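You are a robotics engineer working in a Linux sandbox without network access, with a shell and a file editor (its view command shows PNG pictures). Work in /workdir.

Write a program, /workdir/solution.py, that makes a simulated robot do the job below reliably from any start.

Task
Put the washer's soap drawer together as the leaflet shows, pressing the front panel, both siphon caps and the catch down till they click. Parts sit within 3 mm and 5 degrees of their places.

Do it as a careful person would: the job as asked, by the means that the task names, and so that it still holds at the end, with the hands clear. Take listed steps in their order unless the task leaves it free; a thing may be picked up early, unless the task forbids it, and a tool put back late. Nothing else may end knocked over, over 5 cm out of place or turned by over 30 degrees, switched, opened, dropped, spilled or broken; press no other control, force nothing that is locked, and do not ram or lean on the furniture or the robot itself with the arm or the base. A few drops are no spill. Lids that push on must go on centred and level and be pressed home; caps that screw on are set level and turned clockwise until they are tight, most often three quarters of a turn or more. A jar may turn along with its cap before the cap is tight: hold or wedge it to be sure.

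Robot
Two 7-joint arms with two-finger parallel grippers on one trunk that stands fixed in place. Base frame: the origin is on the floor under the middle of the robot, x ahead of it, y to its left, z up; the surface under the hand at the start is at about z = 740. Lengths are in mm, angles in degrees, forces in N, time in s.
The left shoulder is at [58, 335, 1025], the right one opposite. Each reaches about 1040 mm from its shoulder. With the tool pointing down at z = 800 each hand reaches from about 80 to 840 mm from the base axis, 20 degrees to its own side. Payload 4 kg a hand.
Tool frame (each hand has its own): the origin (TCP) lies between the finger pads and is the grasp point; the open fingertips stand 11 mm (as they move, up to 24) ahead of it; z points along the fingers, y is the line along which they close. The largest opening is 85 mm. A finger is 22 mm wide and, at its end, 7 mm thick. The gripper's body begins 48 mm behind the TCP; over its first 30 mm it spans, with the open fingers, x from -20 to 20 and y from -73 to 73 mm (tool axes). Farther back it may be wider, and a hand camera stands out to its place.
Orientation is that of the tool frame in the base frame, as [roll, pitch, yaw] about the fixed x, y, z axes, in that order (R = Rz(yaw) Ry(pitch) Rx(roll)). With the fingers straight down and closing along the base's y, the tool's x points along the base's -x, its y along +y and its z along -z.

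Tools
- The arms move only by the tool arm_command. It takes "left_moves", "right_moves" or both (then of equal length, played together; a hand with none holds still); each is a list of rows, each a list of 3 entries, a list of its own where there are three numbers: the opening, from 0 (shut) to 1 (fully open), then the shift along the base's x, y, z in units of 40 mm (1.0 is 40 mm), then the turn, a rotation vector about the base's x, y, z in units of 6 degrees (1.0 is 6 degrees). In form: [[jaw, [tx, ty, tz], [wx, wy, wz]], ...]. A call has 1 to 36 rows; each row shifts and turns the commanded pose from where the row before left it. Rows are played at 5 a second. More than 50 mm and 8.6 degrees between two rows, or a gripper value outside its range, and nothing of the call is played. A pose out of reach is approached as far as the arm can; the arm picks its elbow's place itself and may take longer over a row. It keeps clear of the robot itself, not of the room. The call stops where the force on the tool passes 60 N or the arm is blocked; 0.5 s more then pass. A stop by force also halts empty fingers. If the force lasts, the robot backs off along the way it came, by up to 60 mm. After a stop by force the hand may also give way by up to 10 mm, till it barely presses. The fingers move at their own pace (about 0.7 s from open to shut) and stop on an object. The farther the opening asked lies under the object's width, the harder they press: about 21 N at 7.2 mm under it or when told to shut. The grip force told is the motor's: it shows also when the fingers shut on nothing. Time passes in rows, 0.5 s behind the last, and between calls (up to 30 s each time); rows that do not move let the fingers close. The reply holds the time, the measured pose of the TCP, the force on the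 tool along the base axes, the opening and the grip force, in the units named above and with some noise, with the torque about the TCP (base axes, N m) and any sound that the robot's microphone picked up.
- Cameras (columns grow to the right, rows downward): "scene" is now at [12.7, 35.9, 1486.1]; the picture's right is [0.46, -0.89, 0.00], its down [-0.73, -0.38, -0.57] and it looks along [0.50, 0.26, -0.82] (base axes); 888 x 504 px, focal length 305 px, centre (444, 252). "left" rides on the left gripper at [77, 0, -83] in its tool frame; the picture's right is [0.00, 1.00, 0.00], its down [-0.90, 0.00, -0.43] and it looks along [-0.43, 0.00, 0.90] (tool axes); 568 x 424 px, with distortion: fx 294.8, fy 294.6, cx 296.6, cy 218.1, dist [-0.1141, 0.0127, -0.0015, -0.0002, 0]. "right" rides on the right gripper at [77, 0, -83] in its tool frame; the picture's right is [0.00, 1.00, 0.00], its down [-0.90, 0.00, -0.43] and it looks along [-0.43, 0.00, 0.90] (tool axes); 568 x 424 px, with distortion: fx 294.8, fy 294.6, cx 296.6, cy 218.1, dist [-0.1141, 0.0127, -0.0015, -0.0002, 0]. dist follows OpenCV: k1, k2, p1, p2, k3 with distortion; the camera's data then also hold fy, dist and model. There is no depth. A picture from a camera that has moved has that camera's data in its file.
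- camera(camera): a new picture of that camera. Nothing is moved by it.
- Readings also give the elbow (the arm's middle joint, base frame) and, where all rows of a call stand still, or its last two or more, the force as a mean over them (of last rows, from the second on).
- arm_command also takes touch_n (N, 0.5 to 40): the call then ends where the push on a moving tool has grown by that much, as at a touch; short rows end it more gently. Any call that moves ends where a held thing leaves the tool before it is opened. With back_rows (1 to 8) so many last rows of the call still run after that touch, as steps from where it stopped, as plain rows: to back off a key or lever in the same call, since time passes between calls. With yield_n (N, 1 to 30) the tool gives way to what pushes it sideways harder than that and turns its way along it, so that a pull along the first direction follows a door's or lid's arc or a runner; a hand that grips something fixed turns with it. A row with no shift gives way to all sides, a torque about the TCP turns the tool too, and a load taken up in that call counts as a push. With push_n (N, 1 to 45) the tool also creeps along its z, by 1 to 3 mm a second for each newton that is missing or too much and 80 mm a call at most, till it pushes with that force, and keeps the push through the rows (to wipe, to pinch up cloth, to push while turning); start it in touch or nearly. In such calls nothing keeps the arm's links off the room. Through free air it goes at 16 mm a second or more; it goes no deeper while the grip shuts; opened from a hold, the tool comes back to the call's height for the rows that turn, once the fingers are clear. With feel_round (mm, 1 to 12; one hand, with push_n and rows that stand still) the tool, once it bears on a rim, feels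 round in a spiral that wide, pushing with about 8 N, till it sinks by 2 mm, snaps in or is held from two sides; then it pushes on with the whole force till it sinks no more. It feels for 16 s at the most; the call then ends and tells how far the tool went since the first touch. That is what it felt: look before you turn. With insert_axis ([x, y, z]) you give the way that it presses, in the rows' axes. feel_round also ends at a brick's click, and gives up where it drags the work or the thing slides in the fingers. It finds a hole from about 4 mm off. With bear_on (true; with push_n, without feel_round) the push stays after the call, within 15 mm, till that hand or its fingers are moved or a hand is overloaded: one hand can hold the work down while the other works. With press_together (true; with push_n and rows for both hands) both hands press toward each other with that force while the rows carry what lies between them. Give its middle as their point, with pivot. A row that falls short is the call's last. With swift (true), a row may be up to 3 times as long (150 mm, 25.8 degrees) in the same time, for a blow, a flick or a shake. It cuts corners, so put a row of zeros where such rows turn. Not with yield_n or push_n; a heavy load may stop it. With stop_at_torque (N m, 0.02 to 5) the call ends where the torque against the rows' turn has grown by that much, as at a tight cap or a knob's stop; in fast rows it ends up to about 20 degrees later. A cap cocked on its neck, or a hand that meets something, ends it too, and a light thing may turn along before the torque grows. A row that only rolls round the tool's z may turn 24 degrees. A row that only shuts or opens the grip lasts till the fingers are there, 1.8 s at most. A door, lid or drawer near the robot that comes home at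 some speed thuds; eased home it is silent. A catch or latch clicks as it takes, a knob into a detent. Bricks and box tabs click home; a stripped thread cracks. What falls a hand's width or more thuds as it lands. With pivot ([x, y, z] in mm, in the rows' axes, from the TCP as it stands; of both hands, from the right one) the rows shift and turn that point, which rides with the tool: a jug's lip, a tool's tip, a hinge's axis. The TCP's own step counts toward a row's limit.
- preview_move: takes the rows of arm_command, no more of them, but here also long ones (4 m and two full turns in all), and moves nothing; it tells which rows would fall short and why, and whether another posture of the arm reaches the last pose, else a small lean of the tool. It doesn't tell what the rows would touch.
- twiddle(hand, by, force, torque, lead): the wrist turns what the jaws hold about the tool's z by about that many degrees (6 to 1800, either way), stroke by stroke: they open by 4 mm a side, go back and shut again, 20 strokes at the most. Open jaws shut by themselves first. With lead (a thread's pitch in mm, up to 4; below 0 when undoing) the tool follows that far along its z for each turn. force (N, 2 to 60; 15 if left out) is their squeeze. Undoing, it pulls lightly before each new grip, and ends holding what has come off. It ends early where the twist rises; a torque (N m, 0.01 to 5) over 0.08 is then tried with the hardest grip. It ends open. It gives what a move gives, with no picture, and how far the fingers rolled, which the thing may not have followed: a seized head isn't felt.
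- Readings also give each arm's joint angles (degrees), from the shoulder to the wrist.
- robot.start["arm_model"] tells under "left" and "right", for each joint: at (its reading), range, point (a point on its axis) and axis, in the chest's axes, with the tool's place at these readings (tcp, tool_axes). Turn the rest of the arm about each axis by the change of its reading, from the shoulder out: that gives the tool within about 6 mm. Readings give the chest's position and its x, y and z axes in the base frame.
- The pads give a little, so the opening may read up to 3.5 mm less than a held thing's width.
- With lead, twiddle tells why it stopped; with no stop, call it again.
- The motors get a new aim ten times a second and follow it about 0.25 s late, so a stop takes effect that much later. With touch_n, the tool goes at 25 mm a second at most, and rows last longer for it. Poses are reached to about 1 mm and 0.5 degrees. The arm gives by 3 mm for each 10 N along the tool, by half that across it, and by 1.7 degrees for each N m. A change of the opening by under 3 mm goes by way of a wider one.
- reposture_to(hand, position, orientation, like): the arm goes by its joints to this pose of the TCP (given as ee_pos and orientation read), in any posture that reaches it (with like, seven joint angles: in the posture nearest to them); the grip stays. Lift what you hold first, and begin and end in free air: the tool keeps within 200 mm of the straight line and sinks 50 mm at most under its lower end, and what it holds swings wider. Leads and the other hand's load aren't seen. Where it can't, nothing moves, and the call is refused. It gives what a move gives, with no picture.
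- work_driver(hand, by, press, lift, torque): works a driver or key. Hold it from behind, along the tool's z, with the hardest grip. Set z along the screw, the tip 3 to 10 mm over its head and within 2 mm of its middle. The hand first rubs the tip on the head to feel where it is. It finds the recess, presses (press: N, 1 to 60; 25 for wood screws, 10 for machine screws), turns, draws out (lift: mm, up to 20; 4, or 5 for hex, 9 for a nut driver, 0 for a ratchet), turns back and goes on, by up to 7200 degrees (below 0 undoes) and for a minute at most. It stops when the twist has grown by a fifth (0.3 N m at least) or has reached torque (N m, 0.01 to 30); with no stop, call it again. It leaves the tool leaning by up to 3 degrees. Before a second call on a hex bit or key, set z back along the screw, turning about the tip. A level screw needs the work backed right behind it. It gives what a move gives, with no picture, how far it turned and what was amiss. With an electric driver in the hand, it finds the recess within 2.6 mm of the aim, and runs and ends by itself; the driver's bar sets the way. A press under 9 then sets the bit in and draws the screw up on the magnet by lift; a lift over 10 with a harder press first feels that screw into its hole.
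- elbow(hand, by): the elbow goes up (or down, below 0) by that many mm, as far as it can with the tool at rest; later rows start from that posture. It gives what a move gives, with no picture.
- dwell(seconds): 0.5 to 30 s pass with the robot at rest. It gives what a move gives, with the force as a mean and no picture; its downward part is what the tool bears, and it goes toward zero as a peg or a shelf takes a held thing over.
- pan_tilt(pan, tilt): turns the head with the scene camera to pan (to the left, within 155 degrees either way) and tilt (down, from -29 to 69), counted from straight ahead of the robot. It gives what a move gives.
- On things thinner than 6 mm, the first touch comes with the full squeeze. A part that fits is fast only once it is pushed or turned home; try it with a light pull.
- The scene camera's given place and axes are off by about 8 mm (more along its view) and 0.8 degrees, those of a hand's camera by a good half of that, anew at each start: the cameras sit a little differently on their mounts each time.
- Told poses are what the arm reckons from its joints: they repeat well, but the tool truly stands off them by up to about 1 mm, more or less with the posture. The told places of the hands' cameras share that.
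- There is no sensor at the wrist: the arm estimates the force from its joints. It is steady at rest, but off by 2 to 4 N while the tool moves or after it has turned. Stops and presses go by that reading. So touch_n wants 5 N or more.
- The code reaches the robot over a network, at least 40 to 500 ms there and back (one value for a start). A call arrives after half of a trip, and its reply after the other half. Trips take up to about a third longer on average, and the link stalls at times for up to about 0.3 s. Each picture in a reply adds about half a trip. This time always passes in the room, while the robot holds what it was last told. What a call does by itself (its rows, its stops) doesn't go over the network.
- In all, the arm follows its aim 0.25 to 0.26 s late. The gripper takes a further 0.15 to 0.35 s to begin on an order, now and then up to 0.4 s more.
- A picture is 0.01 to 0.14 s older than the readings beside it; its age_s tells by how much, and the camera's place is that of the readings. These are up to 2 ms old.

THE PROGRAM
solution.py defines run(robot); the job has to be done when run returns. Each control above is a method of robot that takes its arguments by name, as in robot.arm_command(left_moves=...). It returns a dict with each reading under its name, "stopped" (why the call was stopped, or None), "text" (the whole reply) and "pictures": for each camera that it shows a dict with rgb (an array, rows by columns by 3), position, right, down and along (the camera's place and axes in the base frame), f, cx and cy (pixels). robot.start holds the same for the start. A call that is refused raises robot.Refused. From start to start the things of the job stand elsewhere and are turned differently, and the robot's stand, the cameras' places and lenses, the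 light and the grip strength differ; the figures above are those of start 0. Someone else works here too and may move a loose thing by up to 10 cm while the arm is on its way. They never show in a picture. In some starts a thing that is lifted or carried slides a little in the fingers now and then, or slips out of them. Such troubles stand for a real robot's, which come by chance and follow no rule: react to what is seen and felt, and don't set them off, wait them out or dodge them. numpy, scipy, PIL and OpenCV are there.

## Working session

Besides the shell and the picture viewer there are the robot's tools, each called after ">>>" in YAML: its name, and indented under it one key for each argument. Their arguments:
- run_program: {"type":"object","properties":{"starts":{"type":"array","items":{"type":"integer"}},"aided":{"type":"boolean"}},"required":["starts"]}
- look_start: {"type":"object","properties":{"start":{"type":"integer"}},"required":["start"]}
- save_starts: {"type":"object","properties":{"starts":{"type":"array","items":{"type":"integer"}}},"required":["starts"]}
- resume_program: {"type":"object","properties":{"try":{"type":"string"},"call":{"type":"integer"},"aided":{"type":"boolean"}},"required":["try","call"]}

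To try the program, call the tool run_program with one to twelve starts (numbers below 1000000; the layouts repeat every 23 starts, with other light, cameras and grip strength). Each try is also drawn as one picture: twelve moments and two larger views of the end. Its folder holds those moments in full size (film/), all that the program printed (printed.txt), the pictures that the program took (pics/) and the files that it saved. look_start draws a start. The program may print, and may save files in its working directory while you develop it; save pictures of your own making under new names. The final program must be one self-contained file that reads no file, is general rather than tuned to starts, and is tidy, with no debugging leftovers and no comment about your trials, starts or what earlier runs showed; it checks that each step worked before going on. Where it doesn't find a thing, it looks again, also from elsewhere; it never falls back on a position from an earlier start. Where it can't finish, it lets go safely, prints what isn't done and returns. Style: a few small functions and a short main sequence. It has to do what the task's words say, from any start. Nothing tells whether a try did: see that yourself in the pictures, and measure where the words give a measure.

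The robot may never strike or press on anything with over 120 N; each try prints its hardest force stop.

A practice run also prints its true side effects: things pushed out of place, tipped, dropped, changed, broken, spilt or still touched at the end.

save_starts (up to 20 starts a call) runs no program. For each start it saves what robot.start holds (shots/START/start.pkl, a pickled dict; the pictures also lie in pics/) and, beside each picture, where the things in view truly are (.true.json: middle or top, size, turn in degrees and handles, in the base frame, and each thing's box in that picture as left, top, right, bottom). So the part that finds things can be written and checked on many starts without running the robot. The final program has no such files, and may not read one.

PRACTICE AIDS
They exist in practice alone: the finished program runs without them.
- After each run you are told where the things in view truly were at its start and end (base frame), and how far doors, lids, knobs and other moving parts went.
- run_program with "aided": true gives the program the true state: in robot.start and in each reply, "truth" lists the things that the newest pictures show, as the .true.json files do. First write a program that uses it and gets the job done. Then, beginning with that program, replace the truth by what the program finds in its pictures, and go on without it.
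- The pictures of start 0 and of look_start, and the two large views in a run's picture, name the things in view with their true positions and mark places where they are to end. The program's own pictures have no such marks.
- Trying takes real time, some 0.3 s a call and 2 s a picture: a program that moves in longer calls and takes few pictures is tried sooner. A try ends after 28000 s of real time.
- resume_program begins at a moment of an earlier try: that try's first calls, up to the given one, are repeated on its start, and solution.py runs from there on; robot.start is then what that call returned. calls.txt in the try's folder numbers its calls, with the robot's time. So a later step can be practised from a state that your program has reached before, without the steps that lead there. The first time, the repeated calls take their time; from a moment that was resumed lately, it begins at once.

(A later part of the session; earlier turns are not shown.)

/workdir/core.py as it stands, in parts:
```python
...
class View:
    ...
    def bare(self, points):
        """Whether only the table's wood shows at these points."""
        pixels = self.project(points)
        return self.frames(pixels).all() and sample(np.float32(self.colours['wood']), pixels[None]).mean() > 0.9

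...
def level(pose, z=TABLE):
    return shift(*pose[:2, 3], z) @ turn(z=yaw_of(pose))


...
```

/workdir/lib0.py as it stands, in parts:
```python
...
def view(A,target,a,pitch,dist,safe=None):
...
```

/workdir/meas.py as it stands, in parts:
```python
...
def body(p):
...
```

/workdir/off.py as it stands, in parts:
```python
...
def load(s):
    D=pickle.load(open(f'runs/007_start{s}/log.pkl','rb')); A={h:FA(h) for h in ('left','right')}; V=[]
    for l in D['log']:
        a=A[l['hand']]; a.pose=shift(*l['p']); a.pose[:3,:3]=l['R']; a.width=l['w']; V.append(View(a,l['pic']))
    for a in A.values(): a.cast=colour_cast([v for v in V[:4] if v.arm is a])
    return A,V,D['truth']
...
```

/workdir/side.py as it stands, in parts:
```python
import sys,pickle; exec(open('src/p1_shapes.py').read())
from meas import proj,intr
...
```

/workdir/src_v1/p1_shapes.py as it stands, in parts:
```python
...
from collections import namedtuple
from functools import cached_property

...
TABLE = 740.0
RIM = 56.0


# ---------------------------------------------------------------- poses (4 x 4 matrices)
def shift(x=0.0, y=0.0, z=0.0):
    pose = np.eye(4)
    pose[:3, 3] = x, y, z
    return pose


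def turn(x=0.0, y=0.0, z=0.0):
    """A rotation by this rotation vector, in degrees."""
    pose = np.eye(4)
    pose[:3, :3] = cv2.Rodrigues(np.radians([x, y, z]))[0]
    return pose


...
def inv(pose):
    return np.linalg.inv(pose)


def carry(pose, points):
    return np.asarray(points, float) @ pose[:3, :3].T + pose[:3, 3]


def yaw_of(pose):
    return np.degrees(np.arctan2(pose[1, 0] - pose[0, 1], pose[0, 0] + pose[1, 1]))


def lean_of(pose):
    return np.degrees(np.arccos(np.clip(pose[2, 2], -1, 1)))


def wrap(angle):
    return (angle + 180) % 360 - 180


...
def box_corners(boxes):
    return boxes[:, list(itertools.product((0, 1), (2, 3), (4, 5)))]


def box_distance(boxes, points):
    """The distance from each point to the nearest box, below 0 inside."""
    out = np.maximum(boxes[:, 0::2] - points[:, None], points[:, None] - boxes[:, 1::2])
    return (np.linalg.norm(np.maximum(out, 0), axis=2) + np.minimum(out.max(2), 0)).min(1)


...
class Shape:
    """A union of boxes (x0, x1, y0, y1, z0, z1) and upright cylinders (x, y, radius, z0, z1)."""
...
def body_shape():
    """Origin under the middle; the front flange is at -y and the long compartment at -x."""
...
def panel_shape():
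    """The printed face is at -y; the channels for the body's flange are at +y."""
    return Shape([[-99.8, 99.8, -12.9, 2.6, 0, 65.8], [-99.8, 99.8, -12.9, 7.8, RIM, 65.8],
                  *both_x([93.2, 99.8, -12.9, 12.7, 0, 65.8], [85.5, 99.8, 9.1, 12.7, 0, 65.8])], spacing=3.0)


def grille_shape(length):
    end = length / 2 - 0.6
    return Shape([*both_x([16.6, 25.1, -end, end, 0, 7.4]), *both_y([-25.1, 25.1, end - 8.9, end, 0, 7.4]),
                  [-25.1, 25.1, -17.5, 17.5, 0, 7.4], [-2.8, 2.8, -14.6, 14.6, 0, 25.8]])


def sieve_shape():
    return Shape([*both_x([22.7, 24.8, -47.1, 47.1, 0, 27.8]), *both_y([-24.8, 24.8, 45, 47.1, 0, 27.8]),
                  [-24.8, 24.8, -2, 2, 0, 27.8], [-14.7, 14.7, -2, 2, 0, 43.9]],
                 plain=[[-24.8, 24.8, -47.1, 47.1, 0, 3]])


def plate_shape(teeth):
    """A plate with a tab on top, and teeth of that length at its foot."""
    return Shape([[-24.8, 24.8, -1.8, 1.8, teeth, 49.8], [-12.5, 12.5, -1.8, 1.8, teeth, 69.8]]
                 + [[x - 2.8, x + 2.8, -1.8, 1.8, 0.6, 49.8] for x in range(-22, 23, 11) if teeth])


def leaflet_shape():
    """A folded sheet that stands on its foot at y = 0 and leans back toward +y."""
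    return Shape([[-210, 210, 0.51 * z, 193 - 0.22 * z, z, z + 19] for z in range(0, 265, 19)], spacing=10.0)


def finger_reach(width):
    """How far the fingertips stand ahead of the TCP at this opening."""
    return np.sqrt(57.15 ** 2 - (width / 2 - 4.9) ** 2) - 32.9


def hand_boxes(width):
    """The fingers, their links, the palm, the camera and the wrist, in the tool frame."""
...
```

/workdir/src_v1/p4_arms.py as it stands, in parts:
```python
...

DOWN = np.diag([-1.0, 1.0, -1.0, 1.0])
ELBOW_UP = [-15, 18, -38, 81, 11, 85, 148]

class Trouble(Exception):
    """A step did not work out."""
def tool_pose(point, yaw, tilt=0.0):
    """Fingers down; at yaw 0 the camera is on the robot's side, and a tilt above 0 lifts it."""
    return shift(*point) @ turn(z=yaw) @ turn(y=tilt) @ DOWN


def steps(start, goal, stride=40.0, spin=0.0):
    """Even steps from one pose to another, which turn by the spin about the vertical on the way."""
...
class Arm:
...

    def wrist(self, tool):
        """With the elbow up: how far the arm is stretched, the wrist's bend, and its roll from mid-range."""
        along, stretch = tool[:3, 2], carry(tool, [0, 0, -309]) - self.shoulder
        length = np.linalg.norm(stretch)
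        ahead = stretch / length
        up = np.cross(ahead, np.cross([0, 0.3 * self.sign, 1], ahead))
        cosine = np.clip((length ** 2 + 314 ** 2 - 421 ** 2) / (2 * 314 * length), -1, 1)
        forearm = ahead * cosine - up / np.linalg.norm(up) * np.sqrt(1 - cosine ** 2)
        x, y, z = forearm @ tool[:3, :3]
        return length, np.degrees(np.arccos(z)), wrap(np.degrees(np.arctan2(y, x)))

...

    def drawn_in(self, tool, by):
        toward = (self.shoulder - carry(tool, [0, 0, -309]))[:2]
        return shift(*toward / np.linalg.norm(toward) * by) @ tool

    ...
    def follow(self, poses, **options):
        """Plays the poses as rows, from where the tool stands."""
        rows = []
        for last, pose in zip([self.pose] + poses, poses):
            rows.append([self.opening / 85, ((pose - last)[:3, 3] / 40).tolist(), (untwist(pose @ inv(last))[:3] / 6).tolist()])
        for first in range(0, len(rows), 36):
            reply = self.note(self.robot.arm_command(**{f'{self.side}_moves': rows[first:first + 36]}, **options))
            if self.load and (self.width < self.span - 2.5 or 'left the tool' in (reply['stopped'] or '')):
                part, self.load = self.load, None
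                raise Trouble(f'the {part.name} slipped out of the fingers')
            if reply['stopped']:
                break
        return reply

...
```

View /workdir/v/a.png

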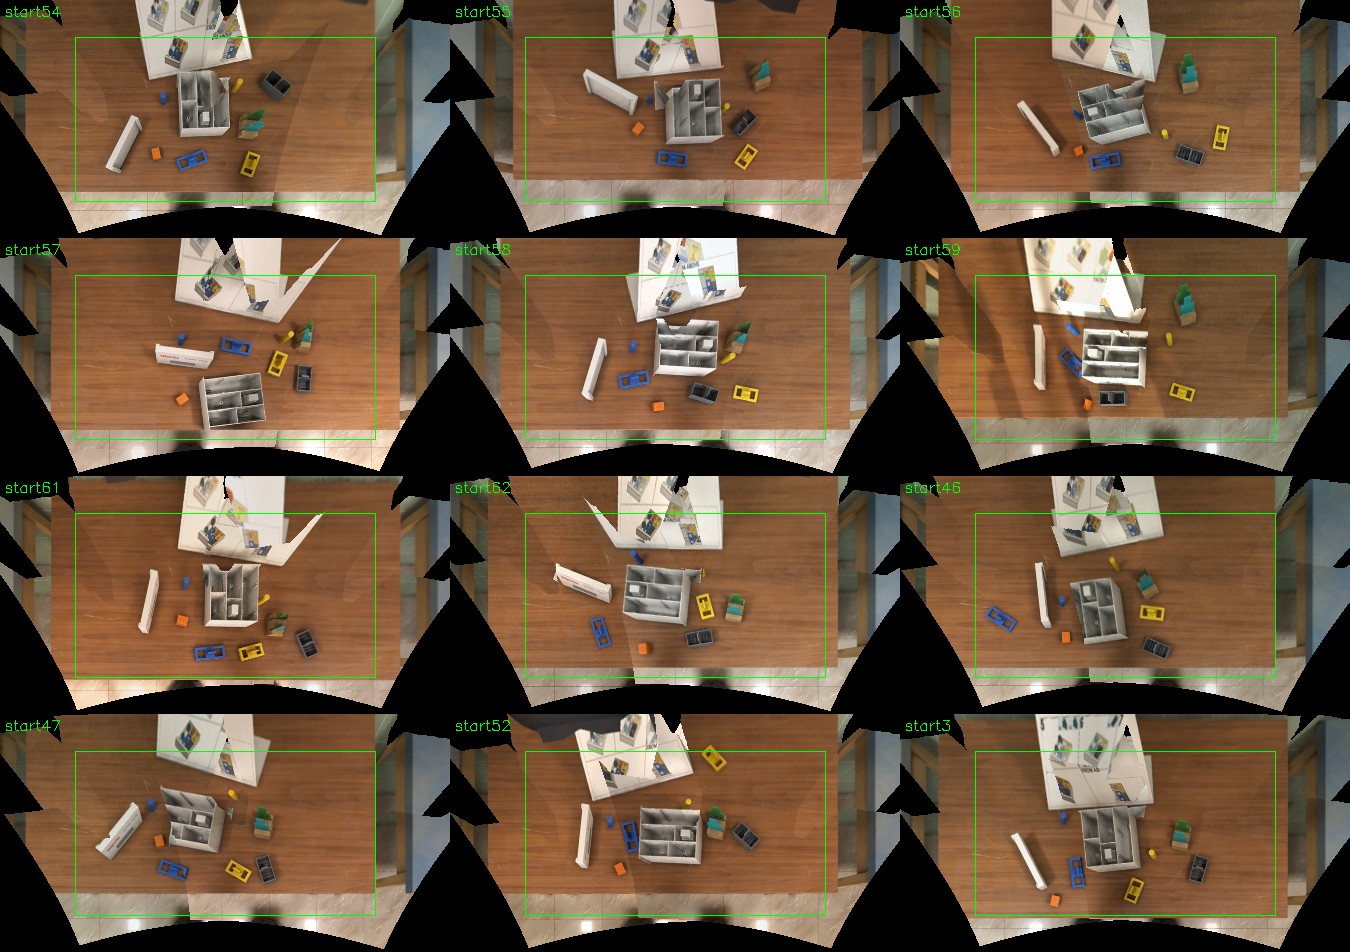

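```bash
cd /workdir; cat > src/p2_things.py <<'EOF'


# ---------------------------------------------------------------- the things

GAP = 14.0
ALONG_X, ALONG_Y, ALONG_Z = [(0, 0, 90), (0, 0, 270)], [(0, 0, 0), (0, 0, 180)], [(90, 0, 0), (-90, 0, 0)]
ALL_ROUND = [(0, 0, yaw) for yaw in range(0, 360, 30)]
UPRIGHT, ON_FACE, ON_SIDE = (0, 0, 0), (90, 0, 0), (0, 90, 0)
FROM_ABOVE, ANY_WAY = range(-24, 65, 8), range(-176, 180, 8)

# How far a thing's lean and height may be off: flat on the table, in the holder, or lying on other things.
FLAT, LEANING, PERCHED = (0.05, 0.2), (1.5, 0.2), (3.0, 2.5)

# The fingers close along the thing's y as turned by each of the frames, with their pads' middles at the point.
Grip = namedtuple('Grip', 'frames width point cost tilts', defaults=(0, FROM_ABOVE))


class Thing:
    """A thing on the table, which looks the same at each of its turns; its pose is None until it is found."""

    def __init__(self, name, colour, shape, grips=(), turns=(0, 180), pose=None):
        self.name, self.colour, self.shape, self.grips, self.turns = name, colour, shape, grips, turns
        self.pose, self.play = pose, FLAT

    def grasp(self, grip, frame, tilt):
        """The tool's pose on the thing. The fingertips end at most 9 past the point; where the thing may be
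        lying, they also end short of its far sides."""
        tool = shift(*grip.point) @ turn(*frame) @ turn(y=tilt) @ DOWN
        tips, heading = carry(tool, [(-11, 0, 9), (11, 0, 9)]), np.sign(tool[:3, 2].round(2))
        ends = (heading * self.shape.corners).max(0) - 0.3
        beyond = (heading * tips).max(0) - np.minimum(heading * grip.point + 9, ends)
        back = -heading * np.maximum(beyond, 0) * ([0, 0, 1] if grip.tilts is FROM_ABOVE else 1)
        return shift(*back) @ tool @ shift(z=9 - finger_reach(grip.width))

    @cached_property
    def grasps(self):
        """Each way to hold the thing: its cost, the width, and the tool's pose on the thing."""
        return [(grip.cost, grip.width, self.grasp(grip, frame, tilt))
                for grip in self.grips for frame in grip.frames for tilt in grip.tilts]

    def resting(self, x, y, rotation, lift=0.0):
        """The pose with the middle over this place and the lowest corner lifted so far off the table."""
        pose = rotation @ shift(*-self.shape.middle)
        return shift(x, y, TABLE + lift - carry(pose, self.shape.corners)[:, 2].min()) @ pose


class Part(Thing):
    """A thing that goes straight down, over the length of its stroke, into its seat in the body. On the way
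    it keeps to one side of its play, by the nudge along y, where that makes room for a finger. The rests are
    the ways it can lie on the table; a part with a foot stands in the holder, that high over the table."""

    def __init__(self, name, colour, shape, seat, stroke, grips, rests, clicks=False, nudge=0.0, foot=0.0, **more):
        super().__init__(name, colour, shape, grips, **more)
        self.seat, self.stroke, self.rests, self.clicks = shift(*seat), stroke, rests, clicks
        self.nudge, self.foot, self.seated, self.astray = nudge, foot, False, False


def make_parts():
    """The parts in the order of the leaflet's steps."""
    cap = dict(shape=Shape(cylinders=[(0, 0, 10.4, 0, 36)]), stroke=30.5, clicks=True, turns=range(0, 360, 30),
               grips=[Grip(ALL_ROUND, 20.6, (0, 0, 28)), Grip(ALL_ROUND, 20.6, (0, 0, 26), 15, ANY_WAY),
                      Grip(ALONG_Z, 36, (0, 0, 18), 25, ANY_WAY)], rests=[UPRIGHT, ON_FACE])
    grille = dict(stroke=8, rests=[UPRIGHT], grips=[Grip(ALONG_X, 6, (0, 0, 19.5)), Grip(ALONG_Y, 30, (0, 0, 19.5), 6),
                                                    Grip(ALONG_X, 50.4, (0, 0, 5), 30, ANY_WAY)])
    plate = dict(stroke=51, foot=6, rests=[ON_FACE],
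                 grips=[Grip(ALONG_X, 26, (0, 0, 65)), Grip(ALONG_Y, 4, (0, 0, 65), 6),
                        Grip(ALONG_X, 26, (0, 0, 63), 15, (-40, -32, -24, 24, 32, 40)),
                        Grip(ALONG_X, 50, (0, 0, 38), 15, ANY_WAY)])
    return [
        Part('front panel', 'white', panel_shape(), (0, -104.7, 0.8), 56, clicks=True, nudge=3.2, turns=(0,),
             grips=[Grip([(0, 0, 0)], 20.6, (-9, -2.6, 58)), Grip([(0, 0, 180)], 20.6, (9, -2.6, 58)),
                    Grip(ALONG_Z, 65.8, (0, -5, 33), 15, ANY_WAY)],
             rests=[UPRIGHT, ON_FACE, ON_SIDE, (-90, 0, 0), (0, -90, 0)]),
        Part('yellow siphon cap', 'yellow', seat=(55, 50, 8), **cap),
        Part('blue siphon cap', 'blue', seat=(0, -38, 8), **cap),
        Part('yellow grille', 'yellow', grille_shape(93), (55, 50, 48), **grille),
        Part('blue grille', 'blue', grille_shape(117), (0, -38, 48), **grille),
        Part('powder comb', 'green', plate_shape(36), (-55, 65, 4), **plate),
        Part('liquid gate', 'teal', plate_shape(0), (-55, -30, 4), **plate),
        Part('tablet sieve', 'grey', sieve_shape(), (55, -48.5, 34), 22, rests=[UPRIGHT, ON_FACE, ON_SIDE],
             grips=[Grip(ALONG_Y, 4, (0, 0, 39.5)), Grip(ALONG_X, 30, (0, 0, 39.5), 6),
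                    Grip(ALONG_X, 50, (0, 0, 14), 25, ANY_WAY)]),
        Part('release catch', 'orange', Shape([[-14.8, 14.8, -19.8, 19.8, 0, 21.6]]), (0, 62, 46), 16, clicks=True,
             grips=[Grip(ALONG_X, 30, (0, 0, 21.5)), Grip(ALONG_Y, 40, (0, 0, 21.5), 6),
                    Grip(ALONG_X, 30, (0, 0, 11), 25, ANY_WAY), Grip(ALONG_Y, 40, (0, 0, 11), 25, ANY_WAY),
                    Grip(ALONG_Z, 22, (0, 0, 11), 25, ANY_WAY)], rests=[UPRIGHT, ON_FACE, ON_SIDE])]


def make_holder(pose=None):
    return Thing('holder', 'wood', Shape([[-30, 30, -40, 40, 0, 26]]), pose=pose)


class Scene:
    def __init__(self, robot):
        self.robot, self.views, self.edge = robot, [], 0.0
        self.arms = [Arm(robot, side) for side in ('left', 'right')]
        self.parts, self.holder = make_parts(), make_holder()
        self.body = Thing('drawer body', 'white', body_shape(), turns=(0,),
                          grips=[Grip(ALONG_X, 3, (-27.5, 0, 58.7)), Grip(ALONG_X, 3, (-82.5, 19, 51))])
        self.leaflet = Thing('leaflet', 'white', leaflet_shape())

    def others(self, *left_out):
        things = [self.body, self.holder, self.leaflet] + self.parts
        return [thing for thing in things if thing.pose is not None and thing not in left_out]

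    def clutter(self, *left_out):
        """Points on the edges of all things."""
        return np.vstack([np.zeros((0, 3))] + [carry(t.pose, t.shape.skin) for t in self.others(*left_out)])

    def ceiling(self, *left_out):
        """A height that is clear of all things but the leaflet."""
        things = self.others(self.leaflet, *left_out, *(arm.load for arm in self.arms))
        return max([TABLE + 90] + [carry(t.pose, t.shape.corners)[:, 2].max() + 11 for t in things])

    def seat(self, part):
        return self.body.pose @ part.seat

    def seated(self):
        return [part for part in self.parts if part.seated]

    def holding(self, part):
        return next((arm for arm in self.arms if arm.load is part), None)

    def place(self, thing, pose):
        """Notes a thing's pose; the seated parts go with the body."""
        thing.pose = pose
        for part in self.seated():
            part.pose = self.seat(part)
EOF
cat > src/p5_plan.py <<'EOF'


# ---------------------------------------------------------------- planning

Plan = namedtuple('Plan', 'cost arm width hold goal direct')
REGRASP = 35.0


def lowest(bulk, tool):
    return min(carry(tool @ pose, box_corners(boxes))[..., 2].min() for boxes, pose in bulk)


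def clearance(bulk, tool, points):
    """The least distance, up to 30, from the boxes that ride with the tool to the points."""
    gaps = [30.0]
    for boxes, pose in bulk:
        local = carry(inv(tool @ pose), points)
        near = (local > boxes[:, 0::2].min(0) - 30).all(1) & (local < boxes[:, 1::2].max(0) + 30).all(1)
        gaps.append(box_distance(boxes, local[near]).min(initial=30))
    return min(gaps)


def overhead(bulk, tool, ceiling):
    """The pose raised until the hand and its load are over the ceiling."""
    return shift(z=max(0.0, ceiling - lowest(bulk, tool))) @ tool


def route(scene, arm, bulk, start, goal, ceiling, slack):
    """Poses that lead up, over the parts and round the leaflet, and down to the goal; None if there are none."""
    leaflet = scene.clutter(*scene.others(scene.leaflet))
    ends = [overhead(bulk, tool, ceiling) for tool in (start, goal)]
    short = wrap(yaw_of(goal @ DOWN) - yaw_of(start @ DOWN))
    for upright, by, spin in itertools.product((0, 1), (0, 40, 100, 180, 260), (short, short - np.copysign(360, short))):
        turning = [tool_pose(tool[:3, 3], yaw_of(tool @ DOWN)) for tool in ends] if upright else ends
        first, last = (arm.drawn_in(tool, np.clip(arm.wrist(tool)[0] - 450, 0, by)) for tool in turning)
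        middle = steps(ends[0], first) + steps(first, last, 35, spin) + steps(last, ends[1]) + ends[1:]
        middle = [overhead(bulk, tool, ceiling) for tool in middle]
        if arm.reaches(np.array(middle), 6 + slack).all() and all(clearance(bulk, t, leaflet) > 12 - slack for t in middle):
            return steps(start, ends[0]) + middle[:-1] + steps(ends[1], goal) + [goal] * 2
    return None


def travel(scene, arm, goal):
    routes = (route(scene, arm, arm.bulk(), arm.pose, goal, scene.ceiling(), slack) for slack in (0, 4, 8))
    poses = next(filter(None, routes), None)
    if poses is None:
        raise Trouble(f'the {arm.side} hand finds no way')
    stopped = arm.follow(poses)['stopped']
    if stopped:
        raise Trouble(stopped)


def strain(arm, tools, depths, ceiling, slack):
    """How awkward it is to work at each of these poses, where the hand comes down to that depth, and to
    get there from above; infinite where the arm can't."""
    above = tools.copy()
    above[:, 2, 3] += np.maximum(50, ceiling - depths)
    lean = np.degrees(np.arccos(np.clip(-tools[:, 2, 2], -1, 1)))
    length, _, roll = arm.wrist(tools)
    cost = lean / 2 + np.clip([(length - 600) / 30, (abs(roll) - 110) / 15, -arm.sign * tools[:, 1, 3] / 50], 0, None).sum(0)
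    able = arm.reaches(tools, slack) & arm.reaches(above, slack + 6) & (lean < 67 + slack) & (depths > TABLE - slack / 2)
    return np.where(able, cost, np.inf)


def fingers_fit(tool, width, points, ceiling, margin):
    """Whether the opened hand has room at this pose and on its way down to it."""
    hand = [(hand_boxes(min(width + GAP, 85)), np.eye(4))]
    rises = np.arange(0, max(ceiling - lowest(hand, tool), 1), 15)
    return all(clearance(hand, shift(z=z) @ tool, points) > margin for z in rises)


def cheapest_way(efforts, costs, starts, goal):
    """From the effort of each grasp at each place: the cost of the best way from one of the starts to the
    goal, and its legs as (grasp, from, to)."""
    to_go = np.where(np.arange(len(efforts)) == goal, 0.0, np.inf)
    for _ in range(4):
        arrivals = efforts + to_go[:, None]
        departures = efforts + arrivals.min(0) + costs + REGRASP
        to_go[goal + 1:] = departures[goal + 1:].min(1, initial=np.inf)
    place = starts[departures[starts].min(1).argmin()]
    total, legs = departures[place].min() - REGRASP, []
    while total < np.inf and place != goal:
        grasp = departures[place].argmin()
        legs.append((grasp, place, arrivals[:, grasp].argmin()))
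        place = legs[-1][2]
    return total, legs


def plan_move(scene, thing, start, goal, stops=(), limit=np.inf):
    """The first leg of the easiest way that takes the thing to the goal, if need be set down and grasped anew
    at some of the stops; None if there is none under the limit. A thing in hand stays in that hand at first."""
    holder, turns = scene.holding(thing), [turn(z=yaw) for yaw in thing.turns]
    ways = [(arm, *grasp) for arm in scene.arms for grasp in thing.grasps]
    fresh = len(ways)
    if holder:
        ways += [(holder, 0, holder.span - 4, t @ inv(holder.hold)) for t in turns]
    places = [start @ t for t in turns] + [goal] + list(stops)
    arms, costs, widths, tools = (np.array(column) for column in zip(*ways))
    corners = np.array([carry(tool, box_corners(hand_boxes(width)).reshape(-1, 3)) for tool, width in zip(tools, widths)])
    slack, ceiling, points = 4.0 * (np.arange(len(ways)) >= fresh), scene.ceiling(thing), scene.clutter(thing)
    efforts = np.full((len(places), len(ways)), np.inf)
    for (i, place), arm in itertools.product(enumerate(places), scene.arms):
        k = (arms == arm) & (tools[:, :3, 2] @ place[2, :3] < -0.3)
        efforts[i, k] = strain(arm, place @ tools[k], (corners[k] @ place[2, :3]).min(1) + place[2, 3], ceiling, slack[k])
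    efforts[len(turns) + 1:] += np.array([min(lean_of(stop), 15) for stop in stops]).reshape(-1, 1)
    if holder:
        efforts[:len(turns)] = np.where(slack > 0, 0, np.inf)

    @cache
    def has_space(k, i):
        own = carry(places[i], thing.shape.skin[:0 if slack[k] else None])
        return fingers_fit(places[i] @ tools[k], widths[k], np.vstack([points, own]),
                           max(ceiling, own[:, 2].max(initial=0)), 1.5 - slack[k] / 2)

    @cache
    def has_way(k, i, j):
        hand = [(hand_boxes(widths[k] + GAP), np.eye(4))]
        first = holder.pose if slack[k] and i < len(turns) else places[i] @ tools[k]
        return ((slack[k] or route(scene, arms[k], hand, arms[k].rest, first, scene.ceiling(), 0)) and route(
            scene, arms[k], hand + [(thing.shape.solids, inv(tools[k]))], first, places[j] @ tools[k], ceiling, slack[k]))

    def flaws(legs):
        yield from ((i, k) for k, *ends in legs for i in ends if not (holder and i < len(turns)) and not has_space(k, i))
        yield from ((j, k) for k, i, j in legs if not has_way(k, i, j))

    for _ in range(1500):
        cost, legs = cheapest_way(efforts, costs, np.arange(len(turns)), len(turns))
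        flaw = next(flaws(legs), None) if cost < limit else None
        if cost >= limit:
            break
        if flaw is None:
            k, i, j = legs[0]
            hold = holder.hold if holder else inv(places[i] @ tools[k]) @ start
            return Plan(cost, arms[k], widths[k], hold, places[j] @ tools[k] @ hold, len(legs) == 1)
        efforts[flaw] = np.inf
    return None


def has_room(thing, pose, points, margin):
    return clearance([(thing.shape.solids, np.eye(4))], pose, points) > margin


def free_stops(scene, part):
    """Poses on bare table, in each of the ways that the part can lie."""
    rng, points = np.random.default_rng(0), scene.clutter(part)
    for rest in part.rests:
        places = rng.uniform((scene.edge + 60, -400, 0), (720, 400, 360), (1500, 3))
        poses = (part.resting(x, y, turn(z=yaw) @ turn(*rest)) for x, y, yaw in places)
        yield from itertools.islice((pose for pose in poses if is_free(scene, part, pose, points)), 240 // len(part.rests))


def is_free(scene, part, pose, points):
    middle = carry(pose, part.shape.middle)
    ground = ((carry(pose, part.shape.skin) - middle) * 1.2 + middle) * [1, 1, 0] + [0, 0, TABLE]
    return (ground[:, 0].min() > scene.edge + 30 and has_room(part, pose, points, 25)
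            and any(view.bare(ground) for view in scene.views))


def next_move(scene, part):
    """The plan for the part's way to its seat: straight there, unless setting it down first is much easier."""
    direct = plan_move(scene, part, part.pose, scene.seat(part))
    if direct and (direct.cost < REGRASP + 10 or scene.holding(part)):
        return direct
    limit = direct.cost if direct else np.inf
    plan = plan_move(scene, part, part.pose, scene.seat(part), list(free_stops(scene, part)), limit) or direct
    if plan is None:
        raise Trouble(f'no hand can bring the {part.name} to its place')
    return plan


def lookouts(scene, arm, target, distance):
    """Poses from which the hand's camera faces the target, as (roll of the wrist, tilt, pose)."""
    points, bulk = scene.clutter(arm.load), arm.bulk()
    for yaw, tilt in itertools.product(range(0, 360, 20), (15, 0, -15, 30, 45, -30)):
        tool = tool_pose(target, yaw, tilt) @ shift(0.3 * distance - 77, 0, 83 - 0.95 * distance)
        if arm.reaches(tool) and lowest(bulk, tool) > scene.ceiling() and clearance(bulk, tool, points) > 25:
            yield arm.wrist(tool)[2], tilt, tool
EOF
python3 - <<'EOF'
p='src/p1_shapes.py'; s=open(p).read()
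s=s.replace("from functools import cached_property","from functools import cache, cached_property")
s=s.replace("RIM = 56.0\n","RIM = 56.0\nDOWN = np.diag([-1.0, 1.0, -1.0, 1.0])\n")
s=s.replace('''def wrap(angle):''','''def level(pose):
    return shift(*pose[:2, 3], TABLE) @ turn(z=yaw_of(pose))


def wrap(angle):''')
open(p,'w').write(s)
p='src/p4_arms.py'; s=open(p).read()
s=s.replace("DOWN = np.diag([-1.0, 1.0, -1.0, 1.0])\n","")
a=s.index('    def wrist('); b=s.index('    def drawn_in(')
s=s[:a]+'''    def wrist(self, tools):
        """With the elbow up: how far the arm is stretched, the wrist's bend, and its roll from mid-range."""
        stretch = tools[..., :3, 3] - 309 * tools[..., :3, 2] - self.shoulder
        length = np.linalg.norm(stretch, axis=-1, keepdims=True)
        ahead = stretch / length
        up = np.cross(ahead, np.cross([0, 0.3 * self.sign, 1], ahead))
        cosine = np.clip((length ** 2 + 314 ** 2 - 421 ** 2) / (2 * 314 * length), -1, 1)
        forearm = ahead * cosine - up / np.linalg.norm(up, axis=-1, keepdims=True) * np.sqrt(1 - cosine ** 2)
        x, y, z = (forearm[..., None] * tools[..., :3, :3]).sum(-2).T
        return length[..., 0], np.degrees(np.arccos(np.clip(z, -1, 1))), np.degrees(np.arctan2(y, x))

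    def reaches(self, tools, slack=0.0):
        length, bend, roll = self.wrist(tools)
        return (abs(length - 520) < 200 + slack) & (abs(bend - 62.5) < 42.5 + slack) & (abs(roll) < 156 + slack)

'''+s[b:]
s=s.replace('''                part, self.load = self.load, None
''','''                part, self.load, self.load.astray = self.load, None, True
''')
open(p,'w').write(s)
EOF
```

```text
(no output)
```

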